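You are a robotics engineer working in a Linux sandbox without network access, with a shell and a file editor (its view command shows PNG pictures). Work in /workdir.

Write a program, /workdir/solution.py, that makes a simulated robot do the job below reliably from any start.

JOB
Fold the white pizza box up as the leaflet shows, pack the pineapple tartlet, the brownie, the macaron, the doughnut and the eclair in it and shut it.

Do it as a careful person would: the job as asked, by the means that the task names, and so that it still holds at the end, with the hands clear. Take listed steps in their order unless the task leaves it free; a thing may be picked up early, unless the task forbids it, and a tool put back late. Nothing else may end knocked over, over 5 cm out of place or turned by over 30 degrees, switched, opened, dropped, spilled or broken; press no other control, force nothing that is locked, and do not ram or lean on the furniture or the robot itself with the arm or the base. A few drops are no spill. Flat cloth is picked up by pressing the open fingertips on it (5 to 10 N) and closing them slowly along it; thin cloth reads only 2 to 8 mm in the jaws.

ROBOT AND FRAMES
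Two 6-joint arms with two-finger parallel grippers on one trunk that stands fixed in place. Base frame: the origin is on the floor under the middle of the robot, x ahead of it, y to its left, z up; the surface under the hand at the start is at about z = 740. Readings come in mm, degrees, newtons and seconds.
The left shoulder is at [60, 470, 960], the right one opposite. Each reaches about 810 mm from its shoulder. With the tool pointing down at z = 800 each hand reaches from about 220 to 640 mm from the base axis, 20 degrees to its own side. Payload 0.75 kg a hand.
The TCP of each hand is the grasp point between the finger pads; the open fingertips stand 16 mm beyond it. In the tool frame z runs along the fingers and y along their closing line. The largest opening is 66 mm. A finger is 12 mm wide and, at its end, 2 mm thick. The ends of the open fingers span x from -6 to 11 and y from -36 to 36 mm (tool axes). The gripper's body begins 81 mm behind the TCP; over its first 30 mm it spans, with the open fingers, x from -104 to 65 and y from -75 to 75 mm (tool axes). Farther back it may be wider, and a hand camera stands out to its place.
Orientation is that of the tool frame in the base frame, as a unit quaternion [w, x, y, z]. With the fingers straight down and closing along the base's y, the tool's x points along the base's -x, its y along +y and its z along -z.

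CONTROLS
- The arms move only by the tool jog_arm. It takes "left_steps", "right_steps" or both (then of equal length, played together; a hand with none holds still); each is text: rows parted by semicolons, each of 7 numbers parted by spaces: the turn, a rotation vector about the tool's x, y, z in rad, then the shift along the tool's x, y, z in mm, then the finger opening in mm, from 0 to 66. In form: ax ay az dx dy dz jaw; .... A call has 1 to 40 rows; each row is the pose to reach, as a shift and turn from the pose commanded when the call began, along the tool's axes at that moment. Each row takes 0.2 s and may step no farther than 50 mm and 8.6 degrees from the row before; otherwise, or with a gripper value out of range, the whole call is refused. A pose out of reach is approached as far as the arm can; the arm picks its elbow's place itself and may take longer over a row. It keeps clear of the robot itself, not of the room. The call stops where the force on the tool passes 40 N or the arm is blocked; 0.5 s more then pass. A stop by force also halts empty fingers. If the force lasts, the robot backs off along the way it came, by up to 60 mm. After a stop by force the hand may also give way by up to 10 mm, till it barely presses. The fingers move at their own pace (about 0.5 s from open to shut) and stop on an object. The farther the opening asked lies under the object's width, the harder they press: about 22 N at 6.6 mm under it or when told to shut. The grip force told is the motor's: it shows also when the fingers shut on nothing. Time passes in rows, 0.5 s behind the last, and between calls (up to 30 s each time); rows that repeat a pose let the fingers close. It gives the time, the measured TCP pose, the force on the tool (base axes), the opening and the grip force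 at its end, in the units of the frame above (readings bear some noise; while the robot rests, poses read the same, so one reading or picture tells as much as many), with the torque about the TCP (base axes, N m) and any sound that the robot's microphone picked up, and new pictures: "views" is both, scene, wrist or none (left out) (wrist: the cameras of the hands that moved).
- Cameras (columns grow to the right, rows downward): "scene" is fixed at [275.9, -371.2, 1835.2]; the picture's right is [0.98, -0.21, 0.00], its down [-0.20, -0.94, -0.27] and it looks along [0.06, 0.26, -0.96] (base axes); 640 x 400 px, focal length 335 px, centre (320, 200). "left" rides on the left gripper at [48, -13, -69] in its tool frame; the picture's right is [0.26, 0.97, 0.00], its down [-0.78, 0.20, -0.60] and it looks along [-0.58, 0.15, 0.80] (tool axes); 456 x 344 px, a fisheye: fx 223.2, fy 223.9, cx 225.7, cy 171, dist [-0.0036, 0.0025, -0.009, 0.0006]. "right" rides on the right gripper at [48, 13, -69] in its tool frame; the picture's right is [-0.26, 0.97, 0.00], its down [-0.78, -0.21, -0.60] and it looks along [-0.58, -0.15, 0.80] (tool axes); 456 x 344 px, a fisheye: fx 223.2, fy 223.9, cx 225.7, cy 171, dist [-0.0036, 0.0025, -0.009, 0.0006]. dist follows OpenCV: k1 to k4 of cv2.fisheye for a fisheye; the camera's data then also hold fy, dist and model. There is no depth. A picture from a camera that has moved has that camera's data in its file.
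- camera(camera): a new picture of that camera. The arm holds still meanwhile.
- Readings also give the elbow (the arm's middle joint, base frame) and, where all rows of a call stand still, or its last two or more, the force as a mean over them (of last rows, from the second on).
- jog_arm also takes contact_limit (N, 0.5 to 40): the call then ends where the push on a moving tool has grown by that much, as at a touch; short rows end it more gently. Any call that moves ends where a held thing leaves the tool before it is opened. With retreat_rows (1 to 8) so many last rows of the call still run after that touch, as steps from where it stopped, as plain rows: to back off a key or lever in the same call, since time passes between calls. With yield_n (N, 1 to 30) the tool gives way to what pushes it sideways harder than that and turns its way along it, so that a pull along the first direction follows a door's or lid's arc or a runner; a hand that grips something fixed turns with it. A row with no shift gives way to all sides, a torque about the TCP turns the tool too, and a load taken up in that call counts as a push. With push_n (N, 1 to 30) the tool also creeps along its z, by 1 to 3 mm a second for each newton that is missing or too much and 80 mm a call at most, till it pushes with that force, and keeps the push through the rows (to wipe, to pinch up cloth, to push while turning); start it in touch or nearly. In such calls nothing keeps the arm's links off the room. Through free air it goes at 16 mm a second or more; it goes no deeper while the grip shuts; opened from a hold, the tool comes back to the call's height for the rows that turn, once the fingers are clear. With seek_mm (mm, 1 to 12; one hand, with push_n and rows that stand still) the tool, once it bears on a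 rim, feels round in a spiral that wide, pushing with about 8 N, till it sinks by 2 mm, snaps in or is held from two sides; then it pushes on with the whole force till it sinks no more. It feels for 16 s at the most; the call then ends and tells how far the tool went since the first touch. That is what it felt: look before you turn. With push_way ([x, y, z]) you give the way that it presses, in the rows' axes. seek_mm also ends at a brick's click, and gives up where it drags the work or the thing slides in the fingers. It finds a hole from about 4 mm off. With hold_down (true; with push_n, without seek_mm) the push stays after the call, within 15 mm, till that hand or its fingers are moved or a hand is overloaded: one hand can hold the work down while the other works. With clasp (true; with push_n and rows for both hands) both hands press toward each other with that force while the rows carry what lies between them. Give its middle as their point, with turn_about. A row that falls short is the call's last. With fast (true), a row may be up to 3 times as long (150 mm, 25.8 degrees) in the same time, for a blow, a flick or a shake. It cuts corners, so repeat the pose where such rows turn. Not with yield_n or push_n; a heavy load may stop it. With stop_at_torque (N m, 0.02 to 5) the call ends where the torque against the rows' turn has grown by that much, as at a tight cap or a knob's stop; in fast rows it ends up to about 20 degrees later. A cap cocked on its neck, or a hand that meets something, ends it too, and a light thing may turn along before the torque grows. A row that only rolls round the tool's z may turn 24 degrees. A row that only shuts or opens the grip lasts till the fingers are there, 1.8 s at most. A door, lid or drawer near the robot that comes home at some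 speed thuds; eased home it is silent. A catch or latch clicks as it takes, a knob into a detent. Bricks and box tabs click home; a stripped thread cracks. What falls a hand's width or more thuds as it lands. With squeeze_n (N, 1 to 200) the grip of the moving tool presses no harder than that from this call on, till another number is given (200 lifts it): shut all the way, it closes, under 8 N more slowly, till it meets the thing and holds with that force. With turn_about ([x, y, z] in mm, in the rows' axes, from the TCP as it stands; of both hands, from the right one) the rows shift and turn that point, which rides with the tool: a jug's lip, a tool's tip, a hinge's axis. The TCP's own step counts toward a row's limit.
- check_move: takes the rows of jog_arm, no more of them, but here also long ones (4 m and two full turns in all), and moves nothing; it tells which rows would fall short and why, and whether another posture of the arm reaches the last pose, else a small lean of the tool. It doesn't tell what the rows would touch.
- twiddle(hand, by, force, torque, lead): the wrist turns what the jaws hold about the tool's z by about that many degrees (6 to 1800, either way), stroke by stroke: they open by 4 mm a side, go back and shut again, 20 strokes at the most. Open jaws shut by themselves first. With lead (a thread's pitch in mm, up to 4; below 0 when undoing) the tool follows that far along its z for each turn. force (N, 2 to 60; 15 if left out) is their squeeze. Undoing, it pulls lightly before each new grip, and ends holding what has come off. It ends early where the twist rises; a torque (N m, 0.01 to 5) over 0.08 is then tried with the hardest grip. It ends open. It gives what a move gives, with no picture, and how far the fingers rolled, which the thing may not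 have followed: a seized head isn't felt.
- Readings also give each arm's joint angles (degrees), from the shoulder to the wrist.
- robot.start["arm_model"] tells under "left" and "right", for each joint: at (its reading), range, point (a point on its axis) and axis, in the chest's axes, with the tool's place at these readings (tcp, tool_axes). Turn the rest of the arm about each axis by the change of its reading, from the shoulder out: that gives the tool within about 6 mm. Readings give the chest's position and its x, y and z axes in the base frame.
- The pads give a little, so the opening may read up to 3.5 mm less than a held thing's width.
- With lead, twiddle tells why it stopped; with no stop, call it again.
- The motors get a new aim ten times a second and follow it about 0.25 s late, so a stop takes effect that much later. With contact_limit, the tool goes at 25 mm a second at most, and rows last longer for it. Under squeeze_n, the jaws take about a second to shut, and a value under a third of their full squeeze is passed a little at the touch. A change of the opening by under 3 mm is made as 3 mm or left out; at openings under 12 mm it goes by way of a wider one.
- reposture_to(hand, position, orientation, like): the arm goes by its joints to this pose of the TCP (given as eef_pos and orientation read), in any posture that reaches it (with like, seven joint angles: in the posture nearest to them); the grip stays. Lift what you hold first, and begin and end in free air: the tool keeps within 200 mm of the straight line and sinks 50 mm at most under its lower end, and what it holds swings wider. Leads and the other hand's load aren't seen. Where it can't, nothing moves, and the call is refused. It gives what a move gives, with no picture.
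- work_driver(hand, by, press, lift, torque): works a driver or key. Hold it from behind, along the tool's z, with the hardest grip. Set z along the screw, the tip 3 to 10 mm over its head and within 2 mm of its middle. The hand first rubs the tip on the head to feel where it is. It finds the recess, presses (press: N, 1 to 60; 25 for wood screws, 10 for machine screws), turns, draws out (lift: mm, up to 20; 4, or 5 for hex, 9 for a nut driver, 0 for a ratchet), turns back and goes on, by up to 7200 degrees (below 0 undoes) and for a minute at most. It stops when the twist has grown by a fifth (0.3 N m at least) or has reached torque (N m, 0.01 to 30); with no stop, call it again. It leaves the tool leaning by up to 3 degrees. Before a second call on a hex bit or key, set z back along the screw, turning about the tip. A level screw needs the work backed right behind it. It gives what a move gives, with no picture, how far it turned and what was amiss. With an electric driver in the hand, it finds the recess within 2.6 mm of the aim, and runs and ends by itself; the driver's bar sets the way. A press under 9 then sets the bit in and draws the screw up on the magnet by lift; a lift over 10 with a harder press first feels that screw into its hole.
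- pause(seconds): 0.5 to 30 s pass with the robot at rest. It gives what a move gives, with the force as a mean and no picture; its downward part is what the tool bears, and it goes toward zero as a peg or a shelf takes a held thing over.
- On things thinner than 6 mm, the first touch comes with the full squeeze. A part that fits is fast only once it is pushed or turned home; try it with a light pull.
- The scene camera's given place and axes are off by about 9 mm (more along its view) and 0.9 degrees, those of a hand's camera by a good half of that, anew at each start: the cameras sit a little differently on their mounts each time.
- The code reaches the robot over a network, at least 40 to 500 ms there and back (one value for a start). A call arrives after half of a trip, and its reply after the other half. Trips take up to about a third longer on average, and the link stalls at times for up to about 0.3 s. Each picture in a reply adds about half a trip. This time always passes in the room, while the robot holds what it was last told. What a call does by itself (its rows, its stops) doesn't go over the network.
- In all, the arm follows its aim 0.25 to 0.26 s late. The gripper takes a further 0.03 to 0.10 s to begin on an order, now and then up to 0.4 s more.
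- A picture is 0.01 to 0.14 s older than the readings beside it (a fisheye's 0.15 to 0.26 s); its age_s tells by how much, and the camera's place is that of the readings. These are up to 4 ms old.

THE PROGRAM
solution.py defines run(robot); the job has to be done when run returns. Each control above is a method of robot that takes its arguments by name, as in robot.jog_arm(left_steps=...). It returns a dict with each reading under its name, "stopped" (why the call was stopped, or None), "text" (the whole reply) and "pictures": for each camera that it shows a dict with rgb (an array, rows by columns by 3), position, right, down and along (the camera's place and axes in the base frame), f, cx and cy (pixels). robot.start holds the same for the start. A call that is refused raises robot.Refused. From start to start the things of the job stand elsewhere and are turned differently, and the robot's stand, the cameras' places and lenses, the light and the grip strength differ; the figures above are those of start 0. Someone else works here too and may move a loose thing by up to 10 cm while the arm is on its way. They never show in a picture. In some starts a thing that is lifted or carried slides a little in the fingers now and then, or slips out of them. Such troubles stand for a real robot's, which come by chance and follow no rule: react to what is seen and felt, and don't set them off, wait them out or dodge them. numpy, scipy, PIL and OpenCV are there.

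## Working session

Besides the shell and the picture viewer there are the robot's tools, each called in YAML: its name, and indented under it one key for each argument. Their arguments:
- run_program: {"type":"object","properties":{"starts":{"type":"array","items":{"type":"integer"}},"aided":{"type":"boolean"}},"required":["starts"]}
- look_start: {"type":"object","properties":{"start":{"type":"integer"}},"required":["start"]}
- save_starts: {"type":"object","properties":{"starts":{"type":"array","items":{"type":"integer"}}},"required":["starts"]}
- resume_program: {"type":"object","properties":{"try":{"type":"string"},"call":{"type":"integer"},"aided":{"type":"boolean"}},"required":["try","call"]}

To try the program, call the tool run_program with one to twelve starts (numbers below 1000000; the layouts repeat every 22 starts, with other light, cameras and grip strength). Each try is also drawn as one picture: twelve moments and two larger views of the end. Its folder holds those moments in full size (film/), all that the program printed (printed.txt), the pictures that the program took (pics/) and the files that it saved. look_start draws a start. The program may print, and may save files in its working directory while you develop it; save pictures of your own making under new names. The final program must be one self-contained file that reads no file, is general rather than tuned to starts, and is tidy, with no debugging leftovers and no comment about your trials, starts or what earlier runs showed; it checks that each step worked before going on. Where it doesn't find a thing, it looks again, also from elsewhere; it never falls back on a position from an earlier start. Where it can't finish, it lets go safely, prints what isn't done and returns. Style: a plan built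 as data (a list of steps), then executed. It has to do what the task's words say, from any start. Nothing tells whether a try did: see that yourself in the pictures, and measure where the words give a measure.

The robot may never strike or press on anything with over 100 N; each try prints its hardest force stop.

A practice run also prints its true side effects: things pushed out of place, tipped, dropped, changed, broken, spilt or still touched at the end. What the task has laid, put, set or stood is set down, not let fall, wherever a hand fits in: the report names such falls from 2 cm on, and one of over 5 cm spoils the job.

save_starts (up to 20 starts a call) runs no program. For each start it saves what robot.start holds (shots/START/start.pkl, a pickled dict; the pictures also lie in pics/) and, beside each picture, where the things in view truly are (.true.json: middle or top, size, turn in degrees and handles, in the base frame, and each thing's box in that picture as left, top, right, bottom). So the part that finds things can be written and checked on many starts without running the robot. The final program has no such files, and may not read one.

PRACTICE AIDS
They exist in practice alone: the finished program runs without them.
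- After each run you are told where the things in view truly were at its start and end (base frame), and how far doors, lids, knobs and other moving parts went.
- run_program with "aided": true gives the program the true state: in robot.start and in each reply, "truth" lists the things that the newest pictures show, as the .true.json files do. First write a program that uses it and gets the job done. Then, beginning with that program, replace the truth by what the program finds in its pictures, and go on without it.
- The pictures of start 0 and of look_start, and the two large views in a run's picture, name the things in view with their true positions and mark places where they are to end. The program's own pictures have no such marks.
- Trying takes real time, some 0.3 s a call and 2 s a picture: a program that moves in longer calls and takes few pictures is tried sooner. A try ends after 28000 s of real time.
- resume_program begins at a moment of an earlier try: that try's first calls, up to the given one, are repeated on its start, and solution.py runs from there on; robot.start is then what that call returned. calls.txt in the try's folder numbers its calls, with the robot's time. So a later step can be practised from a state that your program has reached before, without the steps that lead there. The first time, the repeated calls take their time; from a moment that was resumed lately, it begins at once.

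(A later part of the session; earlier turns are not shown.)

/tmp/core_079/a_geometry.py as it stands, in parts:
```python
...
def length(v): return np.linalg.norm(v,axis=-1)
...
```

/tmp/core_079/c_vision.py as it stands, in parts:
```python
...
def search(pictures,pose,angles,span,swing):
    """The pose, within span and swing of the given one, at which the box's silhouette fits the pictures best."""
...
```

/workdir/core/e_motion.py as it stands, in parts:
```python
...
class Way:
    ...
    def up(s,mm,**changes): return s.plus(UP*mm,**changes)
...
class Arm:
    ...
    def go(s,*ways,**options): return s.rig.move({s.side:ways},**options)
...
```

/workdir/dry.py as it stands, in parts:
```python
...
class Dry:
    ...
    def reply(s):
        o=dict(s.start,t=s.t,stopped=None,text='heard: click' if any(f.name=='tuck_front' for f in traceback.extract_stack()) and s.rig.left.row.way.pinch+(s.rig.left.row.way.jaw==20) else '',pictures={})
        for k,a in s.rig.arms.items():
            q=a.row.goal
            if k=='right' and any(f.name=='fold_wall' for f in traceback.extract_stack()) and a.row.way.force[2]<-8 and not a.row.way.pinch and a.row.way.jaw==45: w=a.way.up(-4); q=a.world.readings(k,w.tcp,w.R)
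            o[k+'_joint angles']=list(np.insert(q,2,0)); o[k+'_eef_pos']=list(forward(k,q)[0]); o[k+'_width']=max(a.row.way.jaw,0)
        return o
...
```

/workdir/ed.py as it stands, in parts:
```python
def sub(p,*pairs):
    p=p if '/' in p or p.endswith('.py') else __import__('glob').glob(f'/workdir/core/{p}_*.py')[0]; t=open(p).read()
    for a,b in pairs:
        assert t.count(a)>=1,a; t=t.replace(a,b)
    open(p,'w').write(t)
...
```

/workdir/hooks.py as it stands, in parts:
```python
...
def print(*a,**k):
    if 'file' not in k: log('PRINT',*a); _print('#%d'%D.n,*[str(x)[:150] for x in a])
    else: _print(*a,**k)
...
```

```bash
cd /workdir && for s in 22 55 58 42; do echo "--- $s"; grep -n -B7 -A3 "STOP.*force" runs/083_start$s/log.txt | cut -c1-230; done; cat core/f_folding.py | sed -n 1,135p
```

```text
--- 22
196-#206 t476 stroke:1279 |r -91,-241,3 off -3,-6,-1 w32/53 F -4,-4,8 wingN=0
197-#207 t480 stroke:1284 |r -90,-236,28 off -1,-1,0 w65/66 F 6,7,-7
198-  see 208 r 37 0.84 m30 [413.   12.5  -0.1] err [ 2.   2.5 -0.1] 0.1s
199-#209 t483 stroke:1271 |r -92,-236,2 off -4,-1,-1 w58/57 F -4,3,22
200-#210 t486 stroke:1273 |r -92,-236,2 off -4,-1,-1 w46/52 F -8,-1,22
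201-#211 t488 stroke:1278 |r -92,-236,2 off -4,-1,-1 w46/46 F -18,-6,30 wingN=7
202-#212 t492 stroke:1279 |r -97,-236,3 off -9,-1,-1 w40/45 F -18,-5,26 wingN=35
203:#213 t492 stroke:1284 |r -97,-236,3 off -8,-1,-25 w46/66 F 1,1,7 P411,11,0 wingN=12 STOP stopped in row 2 (right hand): the force on the tool passed its limit at 42 N (the readings are from after the
204-PRINT Trouble with "fold the near wing of the lid": stopped in row 2 (right hand): the force on the tool passed its limit at 42 N (the readings are from after the stop); the commanded pose is now the measured one
205-#214 t495 release:1067 |l 39,-111,13 off 0,-3,7 w66/66 F 2,-2,-6
206-#215 t497 let_go:1107 |l 18,-92,66 off 2,-4,8 w66/66 F 11,-17,-5
--- 55
160-#164 t440 release:1067 |l 3,35,6 off 1,-1,2 w0/0 F 5,-5,-6 P409,11,0
161-#165 t444 hold:1087 |l 38,-105,78 off 0,1,2 w66/66 F -12,20,2 back=24
162-  see 167 l+r 166 0.74 m108 [412.5   9.2  -0.5] err [ 3.5 -1.8 -0.5] 0.1s
163-#168 t449 hold:1091 |l 37,-105,5 off -1,2,0 w66/66 F 5,-8,23 P408,11,-1 back=0 lid=-0
164-#169 t457 approach:1249 |r -91,-235,28 off -2,0,0 w65/66 F 2,1,4
165-  see 170 r 34 0.84 m28 [412.1  10.3  -0.5] err [ 4.1 -0.7  0.5] 0.0s
166-#171 t460 stroke:1271 |r -95,-236,3 off -7,-1,0 w59/57 F -10,-2,32
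167:#172 t462 stroke:1273 |r -93,-236,3 off -5,-1,1 w59/52 F 6,4,1 P410,12,0 STOP stopped in row 3 (right hand): the force on the tool passed its limit at 40 N (the readings are from after the
168-PRINT Trouble with "fold the near wing of the lid": stopped in row 3 (right hand): the force on the tool passed its limit at 40 N (the readings are from after the stop); the commanded pose is now the measured one
169-#173 t465 release:1067 |l 39,-112,16 off 1,-4,10 w66/66 F 7,-12,-7 P409,12,0
170-#174 t467 let_go:1107 |l 18,-90,69 off 1,-1,8 w66/66 F 11,-18,-5 P409,11,-1
--- 58
168-#175 t461 release:1067 |l 3,34,7 off 1,-1,3 w0/0 F -2,2,-6 P411,12,0
169-#176 t465 hold:1087 |l 37,-105,75 off -1,1,-1 w66/66 F -11,19,2 back=24
170-  see 178 l+r 174 0.76 m108 [412.1  10.8  -0.5] err [ 1.1 -1.2 -0.5] 0.1s
171-#179 t470 hold:1091 |l 37,-107,6 off -1,0,0 w66/66 F 8,-16,22 back=0 lid=-0
172-#180 t478 approach:1249 |r -91,-236,27 off -2,-1,-1 w64/66 F 1,2,5 P411,12,-1
173-  see 181 r 35 0.84 m31 [412.   12.   -0.4] err [ 1.  -0.   0.6] inner=92~2(97) 0.0s
174-#182 t482 stroke:1271 |r -96,-237,3 off -8,-2,0 w58/57 F -8,-1,31 P411,13,-1
175:#183 t484 stroke:1273 |r -96,-237,3 off -8,-2,0 w56/52 F 2,1,4 STOP stopped in row 5 (right hand): the force on the tool passed its limit at 40 N (the readings are from after the
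176-PRINT Trouble with "fold the near wing of the lid": stopped in row 5 (right hand): the force on the tool passed its limit at 40 N (the readings are from after the stop); the commanded pose is now the measured one
177-#184 t486 release:1067 |l 41,-110,15 off 3,-3,10 w66/66 F 1,-2,-6
178-#185 t488 let_go:1107 |l 20,-90,71 off 3,-2,11 w66/66 F 10,-18,-3
--- 42
18-#24 t38 park:1079 |r -23,-278,136 off 0,0,1 w66/66 F 12,4,-3
19-#25 t41 hold:1087 |l -1,85,75 off -1,1,1 w66/66 F 2,-3,5
20-  see 27 l+r 261 0.85 m216 [418.3 -88.2   3.4] err [3.3 0.8 0.4] 0.1s
21-#28 t45 hold:1091 |l -2,86,2 off -2,2,-2 w0/0 F 4,-6,18
22-#29 t50 approach:1249 |r 94,-61,27 off 1,-1,-1 w66/66 F -4,-3,4
23-  see 30 r 57 0.85 m51 [418.3 -88.8   3.3] err [3.3 0.2 0.3] 0.0s
24-#31 t53 stroke:1271 |r 94,-61,3 off 2,-1,1 w66/64 F 10,6,19
25:#32 t55 stroke:1273 |r 95,-61,3 off 2,-1,0 w61/59 F 17,11,4 STOP stopped in row 6 (right hand): the force on the tool passed its limit at 40 N (the readings are from after the
26-PRINT Trouble with "fold up the far side wall": stopped in row 6 (right hand): the force on the tool passed its limit at 40 N (the readings are from after the stop); the commanded pose is now the measured one
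27-#33 t57 release:1067 |l 2,82,11 off 2,-2,7 w0/0 F -2,1,-7
28-#34 t59 let_go:1107 |l -2,105,66 off 3,-3,7 w0/0 F 8,-10,-5
'## Finding and placing the box'
VIEWPOINTS=[{'left':Way((342,90,850),aimed(-50,25),66),'right':Way((342,-360,850),aimed(40,10),66)},
            {'left':Way((442,60,830),aimed(-60,30,80),40),'right':Way((452,-270,830),aimed(60,25,-80),40)},
            {'left':Way((352,30,820),aimed(-40,10,-30),66),'right':Way((352,-290,820),aimed(50,5,20),66)}]
def find_box(rig):
    """Finds the flat blank, and learns the errors of both arms by looking at it from several places."""
    world,sightings,mounted=rig.world,0,set(); world.expect_pose([*WORK_MIDDLE,0],20,5)
    for arm in rig.arms.values(): arm.sync()
    for ways in (None,*VIEWPOINTS):
        if ways: rig.move({side:[way.but(free=True,rest=2)] for side,way in ways.items()})
        shots=[rig.shot(side) for side in HANDS]
        mounted|={shot.camera for shot in shots if world.see_fingers(shot,rig.arms[shot.camera].width)}
        sightings+=bool(world.find(shots) if sightings else world.search(shots[not ways:]+[rig.shot('scene')],160,50))
    if sightings<3: raise Trouble('the box is not to be seen')
    if len(mounted)<2: raise Trouble('the fingers are not to be seen')
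def slide_flat(rig):
    """Drags the blank to its place with the fingertips of both hands."""
    def pressing(side,pose,**more):
        point=rig.at(*spots[side],CARD,pose); out=point-SHOULDER[side]
        return Way(point,aimed(bearing(out),np.clip((length(out[:2])-470)/5,0,42)),14,**more)
    def dragging(side):
        pull=unit(pressing(side,rig.place).at-pressing(side,start).at)*5-8*UP
        return [pressing(side,start+(rig.place-start)*part,force=pull,speed=50) for part in np.linspace(.1,1,10)]
    spots={'left':(0,135 if rig.world.angles['front']<10 else 40),'right':(0,-200)}
    for side,arm in rig.arms.items():
        rig.release(arm); arm.travel(pressing(side,rig.world.pose).up(72,jaw=WIDEST))
    rig.look(*HANDS); start=rig.world.pose.copy()
    rig.move({side:[pressing(side,start).up(20),pressing(side,start,speed=40),pressing(side,start,force=-8*UP,rest=1)] for side in HANDS})
    rig.world.expect_pose(rig.place,12,3); rig.move({side:dragging(side) for side in HANDS})
    rig.move({side:[arm.here,arm.here.up(72,jaw=WIDEST,rest=2)] for side,arm in rig.arms.items()})
ASTRIDE_FRONT=ry(-12)@aimed(-90,0,-90)
def slide_formed(rig):
    """Takes the box to its place by its front wall."""
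    arm,grip=rig.left,(0,103.2,17); rig.park(rig.right); rig.release(arm)
    arm.travel(rig.way(grip,ASTRIDE_FRONT,WIDEST).up(70)); rig.look(*HANDS); way=rig.way(grip,ASTRIDE_FRONT,32)
    arm.go(way.up(50),way.but(speed=60)); arm.go(way.but(jaw=10,pinch=SHUT,rest=4),squeeze_n=15)
    rig.world.expect_pose(rig.place,6,3); way=rig.way(grip,ASTRIDE_FRONT,32)
    arm.go(way.but(jaw=10,pinch=SHUT,speed=70,rest=1)); arm.go(way.but(rest=2),way.up(50),way.up(70,jaw=WIDEST,rest=2),squeeze_n=200)
def bring_to(rig,place):
    """Sees to it that the box stands at the place."""
    rig.place=place
    for _ in range(4):
        if length(rig.world.pose[:2]-place[:2])<9 and abs(rig.world.pose[2]-place[2])<4: return
        (slide_flat if place is FOLDING_PLACE else slide_formed)(rig)
        if not rig.world.find([rig.shot(side) for side in HANDS]): raise Trouble('the box is not to be seen')
    raise Trouble('the box does not come to its place')
def look_at_box(rig):
    """Takes both hands away and looks how the box stands."""
    if not rig.survey(): raise Trouble('the box is not to be seen')
def on_panel(rig,name,spot,**angles):
    """A point of a panel, in the box's frame, were the hinges at these angles."""
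    R,shift=frames(rig.world.pose,{**rig.world.angles,**angles})[name]
    return rig.local(R@spot+shift)
def touching(rig,arm,name,angles,spot,R,jaw=0.,finger=0,off=0.,push=0.,force=(0,0,0),**more):
    """The waypoint that lays a fingertip on a spot of a panel's outer face, were the hinges at these angles."""
    axes,shift=frames(rig.world.pose,{**rig.world.angles,**angles})[name]; inward=axes[:,2]
    way=Way(axes@[*spot,0]+shift,rig.axes@R,jaw,finger,force+inward*push,**more)
    way.R=arm.eased(way.plus(-inward*(off+8))).R
    points=np.vstack([solid.points@A.T+at for solid,A,at in finger_solids(way,(finger,) if finger else (1,-1))])
    points=(points-shift)@axes; way.at-=inward*(CARD/2+off+points[outside(name,points)<1,2].max())
    return way
'## Folding flaps that lie flat'
BASE_BY_LEFT=Hold('left',(0,84,CARD+1),aimed(-75,28,-90),15)
BASE_BY_RIGHT=Hold('right',(0,-42,CARD+1),aimed(90,23,90),19)
BACK_BY_LEFT=Hold('left',(38,-HALF_DEPTH,CARD+3),aimed(-45,35),20,WIDEST,('back','lid'))
class Flap:
    """A flap, and how a hand works on it: at which station of its crease, and turned how.

    Lengths go outward from the crease and up from the table. most_lean is how far the hand can lean back there.
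    """
    def __init__(s,name,side,station,heading,height,roll,tilt=0,most_lean=50):
        s.name,s.side,s.station,s.heading=name,side,station,heading
        s.height,s.roll,s.tilt,s.most_lean=height,roll,tilt,most_lean; s.inner=-np.sign(roll)
        s.pull,s.down=(8,18) if heading else (5,23)
    def way(s,rig,out,up,lean,jaw,finger,inward=0.,down=0.,**more):
        A=rig.axes@rz(s.heading)
        return Way(rig.at(*s.station,up)+A[:,0]*out,A@ry(-lean)@rx(s.tilt)@aimed(0,0,s.roll),jaw,finger,A@[-inward,0,-down],**more)
    def over(s,rig):
        angle=rig.world.angles[s.name]
        return s.way(rig,-8,CARD+max(25,10+s.height*sin(angle)),-3,WIDEST,s.inner,rest=2)
    def approach(s,rig):
        rig.arms[s.side].travel(s.over(rig)); rig.look(s.side)
    def stroke(s,rig):
        """Pins the card down with one fingertip, nips the edge with the other and leans back. Tells if it held.

        A flat flap rises by friction alone, so after each slip the hand pins and nips it harder.
        """
        def pinning(lean,jaw,inward=0.,down=s.down,**more): return s.way(rig,-9,CARD+1.8*max(0,sin(lean)),lean,jaw,s.inner,inward,down,**more)
        def leaning(leans):
            jaw=np.clip(arm.width-1,span-10,span)
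            return [pinning(lean,jaw,s.pull,s.down+6*effort*min(1,(lean-first)/6),pinch=jaw-slack) for lean in leans]
        arm,angle=rig.arms[s.side],max(0,rig.world.angles[s.name]); span=9+s.height*cos(angle); wide,slack=min(WIDEST,span+12),span-21
        first,last,effort=(bearing([span,-CARD-.5]),min(s.most_lean,31),min(3,rig.slips[s.name])) if angle<8 else (0,s.most_lean,0)
        arm.go(pinning(first,wide,down=0).up(5),pinning(first,wide,down=0,speed=25),pinning(first,span+4,down=5,rest=1),pinning(first,span+4,down=18))
        arm.go(pinning(first,span-1,4,pinch=20,rest=4),squeeze_n=9); rig.slips[s.name]+=1
        rig.world.expect(12,**{s.name:max(angle,sprung(last+angle+6))}); rig.world.loosen(5,1.5)
        if arm.width>span-18:
            arm.go(*leaning(first+np.array([.4,.8,1.4,2.2,3.6,6])))
            arm.go(*leaning(np.linspace(first+6,last,12)),squeeze_n=9+4*effort)
        else: last=5
        held=arm.width>span-14; rig.slips[s.name]-=held
        arm.go(pinning(last,min(WIDEST,arm.width+20),down=14),pinning(last*.6,wide,down=8),pinning(5,wide,down=0).up(4),s.over(rig),squeeze_n=200)
        return held
    def behind(s,rig,angle,push=0.,down=0.,off=0.,**more):
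        """The outer finger behind the flap at this angle: its pad on the edge at first, later its tip on the face."""
        edge=np.array([s.height*cos(angle)+CARD/2*sin(angle),s.height*sin(angle)+CARD/2*(1-cos(angle))])
        slope=max(81.4,angle); deep=min(13,(edge[1]-1)/sin(slope)) if angle<90 else np.interp(angle,[165,175],[13,7])
        out,up=edge[0]-deep*cos(slope)+off,edge[1]-deep*sin(slope)+.8
        return s.way(rig,out,up,-3,45,-s.inner,push*sin(angle),down-push*cos(angle),**more)
    def push_over(s,rig,top):
        """Lifts the flap by strokes until a finger fits behind it, and pushes it over to the angle top."""
        arm=rig.arms[s.side]; s.approach(rig)
        for _ in range(7):
            if rig.world.angles[s.name]<28: s.stroke(rig); rig.look(s.side)
        if rig.world.angles[s.name]<28: raise Trouble('the flap does not rise')
        start=min(rig.world.angles[s.name],95); rig.world.expect(25,**{s.name:65}); rig.world.loosen(3,1)
        rising=[s.behind(rig,angle,min(3,(angle-start)*.3),speed=60) for angle in np.linspace(start,100,9)]
        sinking=[s.behind(rig,angle,3,speed=60) for angle in np.arange(115,top-5,15)]
        arm.go(s.behind(rig,start,off=9).up(25),s.behind(rig,start,off=9,speed=60),*rising,*sinking,s.behind(rig,top,3,6*(top>170),speed=40,rest=5))
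def fold_wall(rig,flap):
    """Bends a side wall so far over, against its own ears, that it stays upright."""
    def resting(wall,ear): return {flap.name:wall,'frontEar'+flap.name[-1]:ear,'backEar'+flap.name[-1]:ear}
    arm,world=rig.arms[flap.side],rig.world; bring_to(rig,FOLDING_PLACE); rig.hold(BASE_BY_LEFT); flap.push_over(rig,138)
    world.expect(14,**resting(80,-25))
    for force in (0,13,18,22,22,22,24,24):
        if force: arm.go(flap.behind(rig,bent+1,force*.5,force*.55,rest=8))
        u,_,z=rig.local(arm.here.at); bent=bearing([abs(u)-HALF_WIDTH,z-CARD/2])+1.5
        if bent>157: break
    inside=flap.way(rig,flap.height*.28,flap.height*.72,-3,45,flap.inner,speed=60)
    clear=flap.way(rig,-6,flap.height*.75,-3,45,flap.inner)
    arm.go(*[flap.behind(rig,angle) for angle in np.linspace(bent,85,6)],inside,clear,clear.up(40,jaw=WIDEST,rest=2))
    world.expect(6,**resting(82,-37)); rig.look(*HANDS,otherwise=[resting(68,-8)])
    if world.angles[flap.name]<76: raise Trouble('the wall springs back too far')
def fold_lid_flap(rig,flap,top):
    """Bends a wing or the lip of the lid over to the angle top, from which it springs back to where it is wanted."""
```

```bash
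cd /workdir && grep -H "PRINT" runs/083_start*/log.txt | sed 's/runs.083_//; s/.log.txt:PRINT//' | cut -c1-130; for s in 22 55 58; do echo "--- $s"; sed -n '/STEP fold the near wing/,/STEP fold the far wing/p' runs/083_start$s/log.txt | grep -v "see\|let_go\|park\|sync\|release" | cut -c1-110 | grep "stroke:127[139]\|STEP"; done; sed -n 135,160p core/f_folding.py
```

```text
start22 Trouble with "fold the near wing of the lid": stopped in row 2 (right hand): the force on the tool passed its limit at 42 
start22 The box is folded, packed and shut.
start25 The box is folded, packed and shut.
start26 The box is folded, packed and shut.
start42 Trouble with "fold up the far side wall": stopped in row 6 (right hand): the force on the tool passed its limit at 40 N (t
start42 The box is folded, packed and shut.
start46 The box is folded, packed and shut.
start53 The box is folded, packed and shut.
start54 The box is folded, packed and shut.
start55 Trouble with "fold the near wing of the lid": stopped in row 3 (right hand): the force on the tool passed its limit at 40 
start55 The box is folded, packed and shut.
start56 The box is folded, packed and shut.
start57 The box is folded, packed and shut.
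start58 Trouble with "fold the near wing of the lid": stopped in row 5 (right hand): the force on the tool passed its limit at 40 
start58 The box is folded, packed and shut.
start59 The box is folded, packed and shut.
--- 22
== STEP fold the near wing of the lid at call 189
#197 t454 stroke:1271 |r -92,-235,2 off -4,0,-1 w59/57 F -1,4,24
#198 t456 stroke:1273 |r -91,-235,2 off -3,0,-1 w59/52 F -19,-5,20
#200 t461 stroke:1279 |r -93,-240,3 off -5,-5,0 w31/53 F -7,-4,4 wingN=0
#203 t468 stroke:1271 |r -90,-237,2 off -2,-2,-1 w60/57 F -1,4,31
#204 t470 stroke:1273 |r -90,-236,2 off -2,-1,-1 w60/52 F -20,-9,24
#206 t476 stroke:1279 |r -91,-241,3 off -3,-6,-1 w32/53 F -4,-4,8 wingN=0
#209 t483 stroke:1271 |r -92,-236,2 off -4,-1,-1 w58/57 F -4,3,22
#210 t486 stroke:1273 |r -92,-236,2 off -4,-1,-1 w46/52 F -8,-1,22
#212 t492 stroke:1279 |r -97,-236,3 off -9,-1,-1 w40/45 F -18,-5,26 wingN=35
== STEP fold the near wing of the lid at call 225
#232 t532 stroke:1271 |r -91,-235,2 off -3,0,-1 w56/56 F 1,5,20
#233 t533 stroke:1273 |r -91,-235,2 off -3,0,-1 w47/51 F -9,-4,15
#235 t539 stroke:1279 |r -94,-236,4 off -6,-1,-1 w40/46 F -20,-5,14 wingN=64
== STEP fold the far wing of the lid at call 240
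--- 55
== STEP fold the near wing of the lid at call 163
#171 t460 stroke:1271 |r -95,-236,3 off -7,-1,0 w59/57 F -10,-2,32
#172 t462 stroke:1273 |r -93,-236,3 off -5,-1,1 w59/52 F 6,4,1 P410,12,0 STOP stopped in row 3 (right hand): t
== STEP fold the near wing of the lid at call 184
#191 t507 stroke:1271 |r -94,-236,3 off -6,-1,0 w59/57 F -6,0,29
#192 t509 stroke:1273 |r -94,-236,3 off -6,-1,0 w58/52 F -22,-10,30
#194 t515 stroke:1279 |r -88,-240,4 off 0,-5,0 w48/52 F -13,-8,15 wingN=42
#197 t523 stroke:1271 |r -91,-236,3 off -3,-1,0 w56/55 F -1,4,28
#198 t525 stroke:1273 |r -91,-235,3 off -3,0,0 w46/50 F -6,-2,20
#200 t531 stroke:1279 |r -94,-236,4 off -6,-1,0 w39/44 F -20,-5,16 wingN=70
== STEP fold the far wing of the lid at call 205
--- 58
== STEP fold the near wing of the lid at call 174
#182 t482 stroke:1271 |r -96,-237,3 off -8,-2,0 w58/57 F -8,-1,31 P411,13,-1
#183 t484 stroke:1273 |r -96,-237,3 off -8,-2,0 w56/52 F 2,1,4 STOP stopped in row 5 (right hand): the force o
== STEP fold the near wing of the lid at call 195
#202 t529 stroke:1271 |r -93,-236,3 off -5,-1,0 w57/57 F -1,4,30
#203 t531 stroke:1273 |r -95,-236,3 off -7,-1,0 w55/52 F -19,-8,30 P412,14,0
#205 t536 stroke:1279 |r -91,-240,4 off -3,-5,0 w33/51 F -6,-3,6 wingN=2
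#208 t545 stroke:1271 |r -94,-234,3 off -6,1,0 w58/57 F -3,7,30
#209 t547 stroke:1273 |r -95,-235,3 off -7,0,0 w55/52 F -17,-2,28
#211 t554 stroke:1279 |r -96,-239,4 off -8,-4,0 w41/52 F -14,-5,18 P412,15,0 wingN=39
#214 t562 stroke:1271 |r -91,-236,3 off -3,-1,0 w57/55 F -2,4,24
#215 t564 stroke:1273 |r -91,-236,3 off -3,-1,0 w47/50 F -10,-4,18
#217 t570 stroke:1279 |r -93,-237,5 off -5,-2,0 w39/45 F -19,-5,14 wingN=71
== STEP fold the far wing of the lid at call 222
    """Bends a wing or the lip of the lid over to the angle top, from which it springs back to where it is wanted."""
    bring_to(rig,PACKING_PLACE); rig.hold(BACK_BY_LEFT); flap.push_over(rig,top); rest=sprung(top-3)
    clear=flap.behind(rig,rest-8,off=3)
    rig.arms[flap.side].go(*[flap.behind(rig,angle) for angle in np.linspace(top,rest,5)[1:]],clear,clear.up(40,rest=2))
    rig.world.expect(5,**{flap.name:rest}); rig.look(flap.side,otherwise=[{flap.name:35}])
'## Folding the ears and the front wall'
class Corner:
    """A corner of the box, and the hand that works astride of its side wall and ear, tilted along the wall."""
    def __init__(s,ear,tilt=28):
        s.ear,s.wall,s.tilt=ear,PANELS[ear].parent,tilt; s.across,s.along=np.sign(PANELS[ear].pivot[:2]).astype(int)
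        s.side,s.hold=('left',BASE_BY_RIGHT) if s.along>0 else ('right',BASE_BY_LEFT); s.outer=s.across*s.along
    def axes(s,inward=0.): return ry(-s.across*inward)@aimed(-s.along*90,s.tilt)
def lean_wall(rig,corner,goal):
    """Pushes a side wall to the angle goal. Within the play of its crease, from 83 to 93 degrees, it stays so."""
    def astride(angle,face=0,**more):
        u=corner.across*(HALF_WIDTH+38*cos(angle)+face*CARD/2)
        return rig.way((u,corner.along*50,CARD/2+38*sin(angle)),corner.axes(),40,face*corner.outer,**more)
    arm,start,rest=rig.arms[corner.side],rig.world.angles[corner.wall],np.clip(goal,83,92)
    bring_to(rig,FOLDING_PLACE); rig.hold(corner.hold); arm.travel(astride(start).up(38))
    arm.go(astride(start),astride(goal,np.sign(goal-rest),speed=50,rest=2),astride(rest),astride(rest).up(45,rest=2))
    rig.world.expect(3,**{corner.wall:rest}); rig.look(arm.side)
def fold_ear(rig,corner):
    """Pushes an ear round with one finger, low down and far out, so that its wall does not lean in and jam it."""
    def behind(angle,**more):
        height,reach=np.interp(angle,[-30,10,60,130],[20,13,12,20]),np.interp(angle,[60,130],[46,42])
        spot=(corner.across*(HALF_WIDTH+height),corner.along*(103.3+reach))
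```

```bash
cd /workdir && python - <<'E'
from ed import *
sub('f',
("""        A flat flap rises by friction alone, so after each slip the hand pins and nips it harder.
""","""        A flat flap rises by friction alone, so after each slip the hand pins and nips it harder. It eases off where
        the force comes near the robot's limit.
"""),
("def pinning(lean,jaw,inward=0.,down=s.down,**more)","def pinning(lean,jaw,inward=0.,down=0.,**more)"),
("s.down+6*effort*min(1,(lean-first)/6)","down+6*effort*min(1,(lean-first)/6)"),
("""arm.go(pinning(first,wide,down=0).up(5),pinning(first,wide,down=0,speed=25),pinning(first,span+4,down=5,rest=1),pinning(first,span+4,down=18))
        arm.go(pinning(first,span-1,4,pinch=20,rest=4),squeeze_n=9)""",
"""arm.go(pinning(first,wide).up(5),pinning(first,wide,speed=25),pinning(first,span+4,down=5,rest=1),pinning(first,span+4,down=18))
        down=s.down-np.clip(length(rig.reply[s.side+'_ft_force'])-27,0,8)
        arm.go(pinning(first,span-1,4,down,pinch=20,rest=4),squeeze_n=9)"""),
("pinning(5,wide,down=0).up(4)","pinning(5,wide).up(4)"))
E
grep -n "def length\|^length" core/a_geometry.py; grep -n "pinning(" core/f_folding.py | cut -c1-200; cat inject.py; python build.py dev; grep -h "stroke:1271" runs/083_start*/log.txt | python -c "
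import sys,re,numpy as np,collections
D=collections.defaultdict(list)
for l in sys.stdin:
    m=re.search(r'\|(\w) (-?\d+),(-?\d+),\S+ off \S+ \S+ F (\S+)',l); D[m[1],round(int(m[2])/90),round(int(m[3])/60)].append(round(np.linalg.norm(eval(m[4]))))
for k,v in D.items(): print(k,sorted(v))"; timeout 500 python dry.py 11 10 | tail -n 5
```

```text
26:def length(v): return np.linalg.norm(v,axis=-1)
89:        def pinning(lean,jaw,inward=0.,down=0.,**more): return s.way(rig,-9,CARD+1.8*max(0,sin(lean)),lean,jaw,s.inner,inward,down,**more)
92:            return [pinning(lean,jaw,s.pull,down+6*effort*min(1,(lean-first)/6),pinch=jaw-slack) for lean in leans]
95:        arm.go(pinning(first,wide).up(5),pinning(first,wide,speed=25),pinning(first,span+4,down=5,rest=1),pinning(first,span+4,down=18))
97:        arm.go(pinning(first,span-1,4,down,pinch=20,rest=4),squeeze_n=9); rig.slips[s.name]+=1
104:        arm.go(pinning(last,min(WIDEST,arm.width+20),down=14),pinning(last*.6,wide,down=8),pinning(5,wide).up(4),s.over(rig),squeeze_n=200)
2074 lines; long: []
('r', 1, -1) [18, 20, 20, 20, 20, 21, 21, 22, 22, 22, 22, 23, 23, 23, 25, 25, 25, 26, 26, 26, 27, 27, 27, 27, 28, 28, 30]
('r', -1, -1) [18, 20, 20, 20, 21, 21, 22, 22, 22, 22, 23, 23, 23, 23, 23, 24, 24, 25, 25, 25, 26, 27, 27, 28, 29, 30, 32]
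('l', 0, 3) [22, 22, 24, 24, 24, 24, 25, 25, 26, 27, 27, 27]
('r', 0, -6) [18, 19, 20, 21, 22, 22, 22, 23, 23, 23, 23, 24, 24, 24, 24, 24, 24, 25, 25, 26, 27, 27, 28, 29]
('r', -1, -4) [20, 21, 23, 23, 23, 23, 23, 24, 24, 24, 24, 24, 25, 25, 25, 26, 28, 28, 29, 30, 30, 30, 30, 30, 31, 31, 31, 32, 32, 34, 34]
('r', 1, -5) [17, 18, 18, 18, 19, 19, 19, 19, 20, 20, 20, 21, 21, 21, 21, 21, 22, 22, 22, 22, 22, 24, 25, 26, 26, 26, 26, 27]
   206 swing_lid_over 288 | right body 0 forearm/lip 5/6
   208 shut_lid 298 | right body -32 wrist/lid 6/15
   212 shut_lid 303 | right body -18 mount/lid 0/2
The box is folded, packed and shut.
11 time 750 calls 214 pics 106 cpu 8
```

```bash
cd /workdir && timeout 500 python dry.py 11 10 | cut -c1-110 | grep -i "pick\|put_in\|look_over\|find_past\|Trouble\|time"
```

```text
11 time 750 calls 214 pics 106 cpu 8
```

run_program:
  starts: [46,26,55,58]
  aided: true

```text
start 46: the program ran to its end; ended at 852 s after 366 calls; force stops 0; side effects: none; picture: runs/084_start46/film.png
truly, at the start (base frame, mm): white pizza box middle [441.0, -81.0, 741.0], turned 174.0 degrees; pineapple tartlet middle [539.0, 340.0, 756.0], turned 68.0 degrees; white pizza box inside top [441.0, -83.0, 743.0], turned 174.0 degrees; brownie middle [500.0, 246.0, 755.0], turned 80.0 degrees; macaron middle [466.0, 376.0, 756.0], turned 68.0 degrees; doughnut middle [390.0, 399.0, 754.0], turned 68.0 degrees; eclair middle [387.0, 294.0, 755.0], turned 76.0 degrees; white pizza box right front ear middle [328.0, 63.0, 741.0], turned to -0.0 degrees (shut 90.0, open 0.0); white pizza box right side middle [315.0, -69.0, 741.0], turned to 0.0 degrees (shut 90.0, open 0.0); white pizza box front wall middle [454.0, 50.0, 741.0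], turned to -0.0 degrees (shut 90.0, open 0.0); white pizza box wall top middle [457.0, 79.0, 741.0], turned to -0.0 degrees (shut 90.0, open 0.0); baking tray middle [448.0, 323.0, 746.0], turned 68.0 degrees; white pizza box inner wall middle [460.0, 107.0, 741.0], turned to 0.0 degrees (shut 90.0, open 0.0); white pizza box right back ear middle [302.0, -200.0, 741.0], turned to 0.0 degrees (shut 90.0, open 0.0); white pizza box back wall middle [428.0, -213.0, 741.0], turned to -0.0 degrees (shut 90.0, open 0.0); white pizza box left front ear middle [580.0, 38.0, 741.0], turned to -0.0 degrees (shut 90.0, open 0.0)
truly, at the end (base frame, mm): white pizza box wall top middle [417.0, 118.0, 793.0], turned to 81.8 degrees (shut 90.0, open 0.0); white pizza box front wall middle [417.0, 121.0, 767.0], turned to 89.5 degrees (shut 90.0, open 0.0); white pizza box inner wall middle [416.0, 114.0, 768.0], turned to 97.3 degrees (shut 90.0, open 0.0); baking tray middle [448.0, 323.0, 746.0], turned 68.0 degrees; white pizza box back wall middle [415.0, -92.0, 767.0], turned to 90.0 degrees (shut 90.0, open 0.0); white pizza box lid middle [416.0, 9.0, 789.0], turned to 91.9 degrees (shut 90.0, open 0.0); white pizza box right side middle [315.0, 15.0, 767.0], turned to 91.2 degrees (shut 90.0, open 0.0); white pizza box left side middle [517.0, 13.0, 767.0], turned to 91.0 degrees (shut 90.0, open 0.0); leaflet middle [747.0, 197.0, 873.0], turned -91.0 degrees
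truly, parts that move: white pizza box right front ear turns from 90 (shut) to 0 (open) degrees: -0 at the start, -68.2 to 170.7 on the way, 89.6 at the end; white pizza box right side turns from 90 (shut) to 0 (open) degrees: 0 at the start, 0 to 157.9 on the way, 91.2 at the end; white pizza box front wall turns from 90 (shut) to 0 (open) degrees: -0 at the start, -0.2 to 90 on the way, 89.5 at the end; white pizza box wall top turns from 90 (shut) to 0 (open) degrees: -0 at the start, -0 to 98.2 on the way, 81.8 at the end; white pizza box inner wall turns from 90 (shut) to 0 (open) degrees: 0 at the start, 0 to 99.4 on the way, 97.3 at the end; white pizza box right back ear turns from 90 (shut) to 0 (open) degrees: 0 at the start, -68.2 to 169.7 on the way, 89.7 at the end; white pizza box back wall turns from 90 (shut) to 0 (open) degrees: -0 at the start, -0 to 90.5 on the way, 90 at the end; white pizza box left front ear turns from 90 (shut) to 0 (open) degrees: -0 at the start, -72 to 171.9 on the way, 89.6 at the end
#366 The box is folded, packed and shut.
end t852 cpu26 26 steps

start 26: the program ran to its end; ended at 805 s after 367 calls; force stops 5, the hardest at 40 N; side effects: none; picture: runs/084_start26/film.png
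truly, at the start (base frame, mm): white pizza box middle [383.0, -135.0, 741.0], turned 151.0 degrees; pineapple tartlet middle [483.0, 260.0, 756.0], turned 17.0 degrees; white pizza box inside top [382.0, -137.0, 743.0], turned 151.0 degrees; brownie middle [386.0, 230.0, 755.0], turned 29.0 degrees; macaron middle [465.0, 339.0, 756.0], turned 17.0 degrees; doughnut middle [434.0, 412.0, 754.0], turned 17.0 degrees; eclair middle [351.0, 348.0, 755.0], turned 25.0 degrees; white pizza box right front ear middle [336.0, 42.0, 741.0], turned to 0.0 degrees (shut 90.0, open 0.0); white pizza box front wall middle [447.0, -20.0, 741.0], turned to -0.0 degrees (shut 90.0, open 0.0); white pizza box right side middle [272.0, -73.0, 741.0], turned to 0.0 degrees (shut 90.0, open 0.0); white pizza box wall top middle [461.0, 5.0, 741.0], turned to -0.0 degrees (shut 90.0, open 0.0); white pizza box inner wall middle [475.0, 30.0, 741.0], turned to 0.0 degrees (shut 90.0, open 0.0); baking tray middle [413.0, 320.0, 746.0], turned 17.0 degrees; white pizza box left front ear middle [558.0, -82.0, 741.0], turned to -0.0 degrees (shut 90.0, open 0.0); white pizza box left side middle [494.0, -197.0, 741.0], turned to 0.0 degrees (shut 90.0, open 0.0); white pizza box right back ear middle [208.0, -189.0, 741.0], turned to 0.0 degrees (shut 90.0, open 0.0)
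truly, at the end (base frame, mm): white pizza box middle [422.0, 20.0, 741.0], turned -176.0 degrees; pineapple tartlet middle [483.0, 260.0, 756.0], turned 17.0 degrees; white pizza box inside top [422.0, 18.0, 743.0], turned -176.0 degrees; brownie middle [386.0, 230.0, 755.0], turned 29.0 degrees; macaron middle [465.0, 339.0, 756.0], turned 17.0 degrees; doughnut middle [434.0, 412.0, 754.0], turned 17.0 degrees; eclair middle [351.0, 348.0, 755.0], turned 25.0 degrees; white pizza box wall top middle [415.0, 123.0, 793.0], turned to 82.4 degrees (shut 90.0, open 0.0); white pizza box lid middle [439.0, -239.0, 742.0], turned to -0.0 degrees (shut 90.0, open 0.0); white pizza box front wall middle [415.0, 127.0, 767.0], turned to 89.5 degrees (shut 90.0, open 0.0); white pizza box inner wall middle [416.0, 120.0, 768.0], turned to 96.8 degrees (shut 90.0, open 0.0); white pizza box right lid wing middle [322.0, -250.0, 742.0], turned to 0.4 degrees (shut 90.0, open 0.0); white pizza box lid flap middle [447.0, -360.0, 747.0], turned to 14.8 degrees (shut 90.0, open 0.0); baking tray middle [413.0, 320.0, 746.0], turned 17.0 degrees; white pizza box left lid wing middle [556.0, -234.0, 742.0], turned to 0.1 degrees (shut 90.0, open 0.0); white pizza box back wall middle [431.0, -112.0, 742.0], turned to 0.0 degrees (shut 90.0, open 0.0)
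truly, parts that move: white pizza box right front ear turns from 90 (shut) to 0 (open) degrees: 0 at the start, -74.1 to 171.2 on the way, 89.6 at the end; white pizza box front wall turns from 90 (shut) to 0 (open) degrees: -0 at the start, -0.2 to 90.5 on the way, 89.5 at the end; white pizza box right side turns from 90 (shut) to 0 (open) degrees: 0 at the start, 0 to 159.7 on the way, 91.3 at the end; white pizza box wall top turns from 90 (shut) to 0 (open) degrees: -0 at the start, -0 to 97.7 on the way, 82.4 at the end; white pizza box inner wall turns from 90 (shut) to 0 (open) degrees: 0 at the start, 0 to 99.6 on the way, 96.8 at the end; white pizza box left front ear turns from 90 (shut) to 0 (open) degrees: -0 at the start, -72.3 to 169.8 on the way, 89.6 at the end; white pizza box left side turns from 90 (shut) to 0 (open) degrees: 0 at the start, 0 to 159.2 on the way, 91.2 at the end; white pizza box right back ear turns from 90 (shut) to 0 (open) degrees: 0 at the start, -74.1 to 168.6 on the way, 89.6 at the end
#50 Trouble with "fold up the far side wall": the box does not come to its place
#243 Trouble with "fold the near wing of the lid": stopped in row 4 (right hand): the force on the tool passed its limit at 40 N (the readings are from aft
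#264 Trouble with "fold the near wing of the lid": stopped in row 9 (right hand): the force on the tool passed its limit at 40 N (the readings are from aft
#294 Trouble with "fold the near wing of the lid": stopped in row 13 (right hand): the force on the tool passed its limit at 40 N (the readings are from af
#319 Trouble with "fold the near wing of the lid": stopped in row 7 (right hand): the force on the tool passed its limit at 40 N (the readings are from aft
#355 Trouble with "fold the near wing of the lid": stopped in row 7 (right hand): the force on the tool passed its limit at 40 N (the readings are from aft
end t804 cpu16 12 steps

start 55: the program ran to its end; ended at 923 s after 351 calls; force stops 1, the hardest at 40 N; side effects: none; picture: runs/084_start55/film.png
truly, at the start (base frame, mm): white pizza box middle [420.0, -24.0, 741.0], turned -175.0 degrees; pineapple tartlet middle [354.0, 276.0, 756.0], turned -95.0 degrees; white pizza box inside top [420.0, -26.0, 743.0], turned -175.0 degrees; brownie middle [363.0, 378.0, 755.0], turned -83.0 degrees; macaron middle [434.0, 263.0, 756.0], turned -95.0 degrees; doughnut middle [513.0, 264.0, 754.0], turned -95.0 degrees; eclair middle [485.0, 365.0, 755.0], turned -87.0 degrees; white pizza box right side middle [293.0, -35.0, 741.0], turned to 0.0 degrees (shut 90.0, open 0.0); baking tray middle [436.0, 319.0, 746.0], turned -95.0 degrees; white pizza box right front ear middle [282.0, 97.0, 741.0], turned to -0.0 degrees (shut 90.0, open 0.0); white pizza box right back ear middle [304.0, -166.0, 741.0], turned to 0.0 degrees (shut 90.0, open 0.0); white pizza box front wall middle [408.0, 108.0, 741.0], turned to -0.0 degrees (shut 90.0, open 0.0); white pizza box back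 wall middle [431.0, -156.0, 741.0], turned to -0.0 degrees (shut 90.0, open 0.0); white pizza box wall top middle [406.0, 137.0, 741.0], turned to -0.0 degrees (shut 90.0, open 0.0); white pizza box left side middle [546.0, -13.0, 741.0], turned to 0.0 degrees (shut 90.0, open 0.0); white pizza box inner wall middle [403.0, 165.0, 741.0], turned to 0.0 degrees (shut 90.0, open 0.0)
truly, at the end (base frame, mm): white pizza box wall top middle [413.0, 115.0, 793.0], turned to 82.8 degrees (shut 90.0, open 0.0); white pizza box front wall middle [413.0, 119.0, 767.0], turned to 89.5 degrees (shut 90.0, open 0.0); white pizza box inner wall middle [413.0, 112.0, 768.0], turned to 96.3 degrees (shut 90.0, open 0.0); baking tray middle [436.0, 319.0, 746.0], turned -95.0 degrees; white pizza box back wall middle [407.0, -94.0, 767.0], turned to 90.3 degrees (shut 90.0, open 0.0); white pizza box lid middle [410.0, 7.0, 789.0], turned to 91.5 degrees (shut 90.0, open 0.0); white pizza box right side middle [309.0, 15.0, 767.0], turned to 91.3 degrees (shut 90.0, open 0.0); white pizza box left side middle [511.0, 9.0, 767.0], turned to 91.0 degrees (shut 90.0, open 0.0); leaflet middle [707.0, 218.0, 873.0], turned -88.0 degrees
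truly, parts that move: white pizza box right side turns from 90 (shut) to 0 (open) degrees: 0 at the start, 0 to 160.3 on the way, 91.3 at the end; white pizza box right front ear turns from 90 (shut) to 0 (open) degrees: -0 at the start, -76.1 to 171.2 on the way, 89.6 at the end; white pizza box right back ear turns from 90 (shut) to 0 (open) degrees: 0 at the start, -76 to 169.7 on the way, 90 at the end; white pizza box front wall turns from 90 (shut) to 0 (open) degrees: -0 at the start, -0.2 to 90.3 on the way, 89.5 at the end; white pizza box back wall turns from 90 (shut) to 0 (open) degrees: -0 at the start, -0 to 90.5 on the way, 90.3 at the end; white pizza box wall top turns from 90 (shut) to 0 (open) degrees: -0 at the start, -0.3 to 97.2 on the way, 82.8 at the end; white pizza box left side turns from 90 (shut) to 0 (open) degrees: 0 at the start, 0 to 158.8 on the way, 91 at the end; white pizza box inner wall turns from 90 (shut) to 0 (open) degrees: 0 at the start, 0 to 99.2 on the way, 96.3 at the end
#112 Trouble with "fold up the front wall": stopped in row 4 (left hand): the force on the tool passed its limit at 40 N (the readings are from after the s
#351 The box is folded, packed and shut.
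end t921 cpu29 26 steps

start 58: the program ran to its end; ended at 990 s after 386 calls; force stops 1, the hardest at 40 N; side effects: none; picture: runs/084_start58/film.png
truly, at the start (base frame, mm): white pizza box middle [362.0, -108.0, 741.0], turned 179.0 degrees; pineapple tartlet middle [432.0, 231.0, 756.0], turned -4.0 degrees; white pizza box inside top [362.0, -110.0, 743.0], turned 179.0 degrees; brownie middle [330.0, 238.0, 755.0], turned 8.0 degrees; macaron middle [444.0, 312.0, 756.0], turned -4.0 degrees; doughnut middle [441.0, 391.0, 754.0], turned -4.0 degrees; eclair middle [341.0, 361.0, 755.0], turned 4.0 degrees; baking tray middle [388.0, 312.0, 746.0], turned -4.0 degrees; white pizza box right front ear middle [238.0, 28.0, 741.0], turned to -0.0 degrees (shut 90.0, open 0.0); white pizza box front wall middle [365.0, 24.0, 741.0], turned to -0.0 degrees (shut 90.0, open 0.0); white pizza box wall top middle [366.0, 53.0, 741.0], turned to -0.0 degrees (shut 90.0, open 0.0); white pizza box inner wall middle [367.0, 82.0, 741.0], turned to 0.0 degrees (shut 90.0, open 0.0); white pizza box right side middle [235.0, -105.0, 741.0], turned to 0.0 degrees (shut 90.0, open 0.0); white pizza box left front ear middle [492.0, 21.0, 741.0], turned to -0.0 degrees (shut 90.0, open 0.0); white pizza box left side middle [489.0, -111.0, 741.0], turned to 0.0 degrees (shut 90.0, open 0.0); white pizza box right back ear middle [232.0, -236.0, 741.0], turned to 0.0 degrees (shut 90.0, open 0.0)
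truly, at the end (base frame, mm): white pizza box wall top middle [414.0, 112.0, 793.0], turned to 86.0 degrees (shut 90.0, open 0.0); white pizza box front wall middle [414.0, 115.0, 767.0], turned to 89.5 degrees (shut 90.0, open 0.0); baking tray middle [388.0, 312.0, 746.0], turned -4.0 degrees; white pizza box inner wall middle [414.0, 108.0, 768.0], turned to 93.2 degrees (shut 90.0, open 0.0); white pizza box back wall middle [415.0, -98.0, 767.0], turned to 90.3 degrees (shut 90.0, open 0.0); white pizza box lid middle [414.0, 4.0, 789.0], turned to 91.6 degrees (shut 90.0, open 0.0); white pizza box right side middle [313.0, 8.0, 767.0], turned to 91.2 degrees (shut 90.0, open 0.0); white pizza box left side middle [515.0, 9.0, 767.0], turned to 90.6 degrees (shut 90.0, open 0.0); leaflet middle [710.0, 214.0, 873.0], turned -85.0 degrees
truly, parts that move: white pizza box right front ear turns from 90 (shut) to 0 (open) degrees: -0 at the start, -70.7 to 169.3 on the way, 89.6 at the end; white pizza box front wall turns from 90 (shut) to 0 (open) degrees: -0 at the start, -0.2 to 89.9 on the way, 89.5 at the end; white pizza box wall top turns from 90 (shut) to 0 (open) degrees: -0 at the start, -0 to 96.8 on the way, 86 at the end; white pizza box inner wall turns from 90 (shut) to 0 (open) degrees: 0 at the start, -1.3 to 99.6 on the way, 93.2 at the end; white pizza box right side turns from 90 (shut) to 0 (open) degrees: 0 at the start, 0 to 158.7 on the way, 91.2 at the end; white pizza box left front ear turns from 90 (shut) to 0 (open) degrees: -0 at the start, -69.8 to 171.5 on the way, 89.6 at the end; white pizza box left side turns from 90 (shut) to 0 (open) degrees: 0 at the start, 0 to 158.6 on the way, 90.6 at the end; white pizza box right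 back ear turns from 90 (shut) to 0 (open) degrees: 0 at the start, -70.7 to 170.8 on the way, 90 at the end
#189 Trouble with "fold the near wing of the lid": stopped in row 6 (right hand): the force on the tool passed its limit at 40 N (the readings are from aft
#386 The box is folded, packed and shut.
end t988 cpu28 26 steps
```

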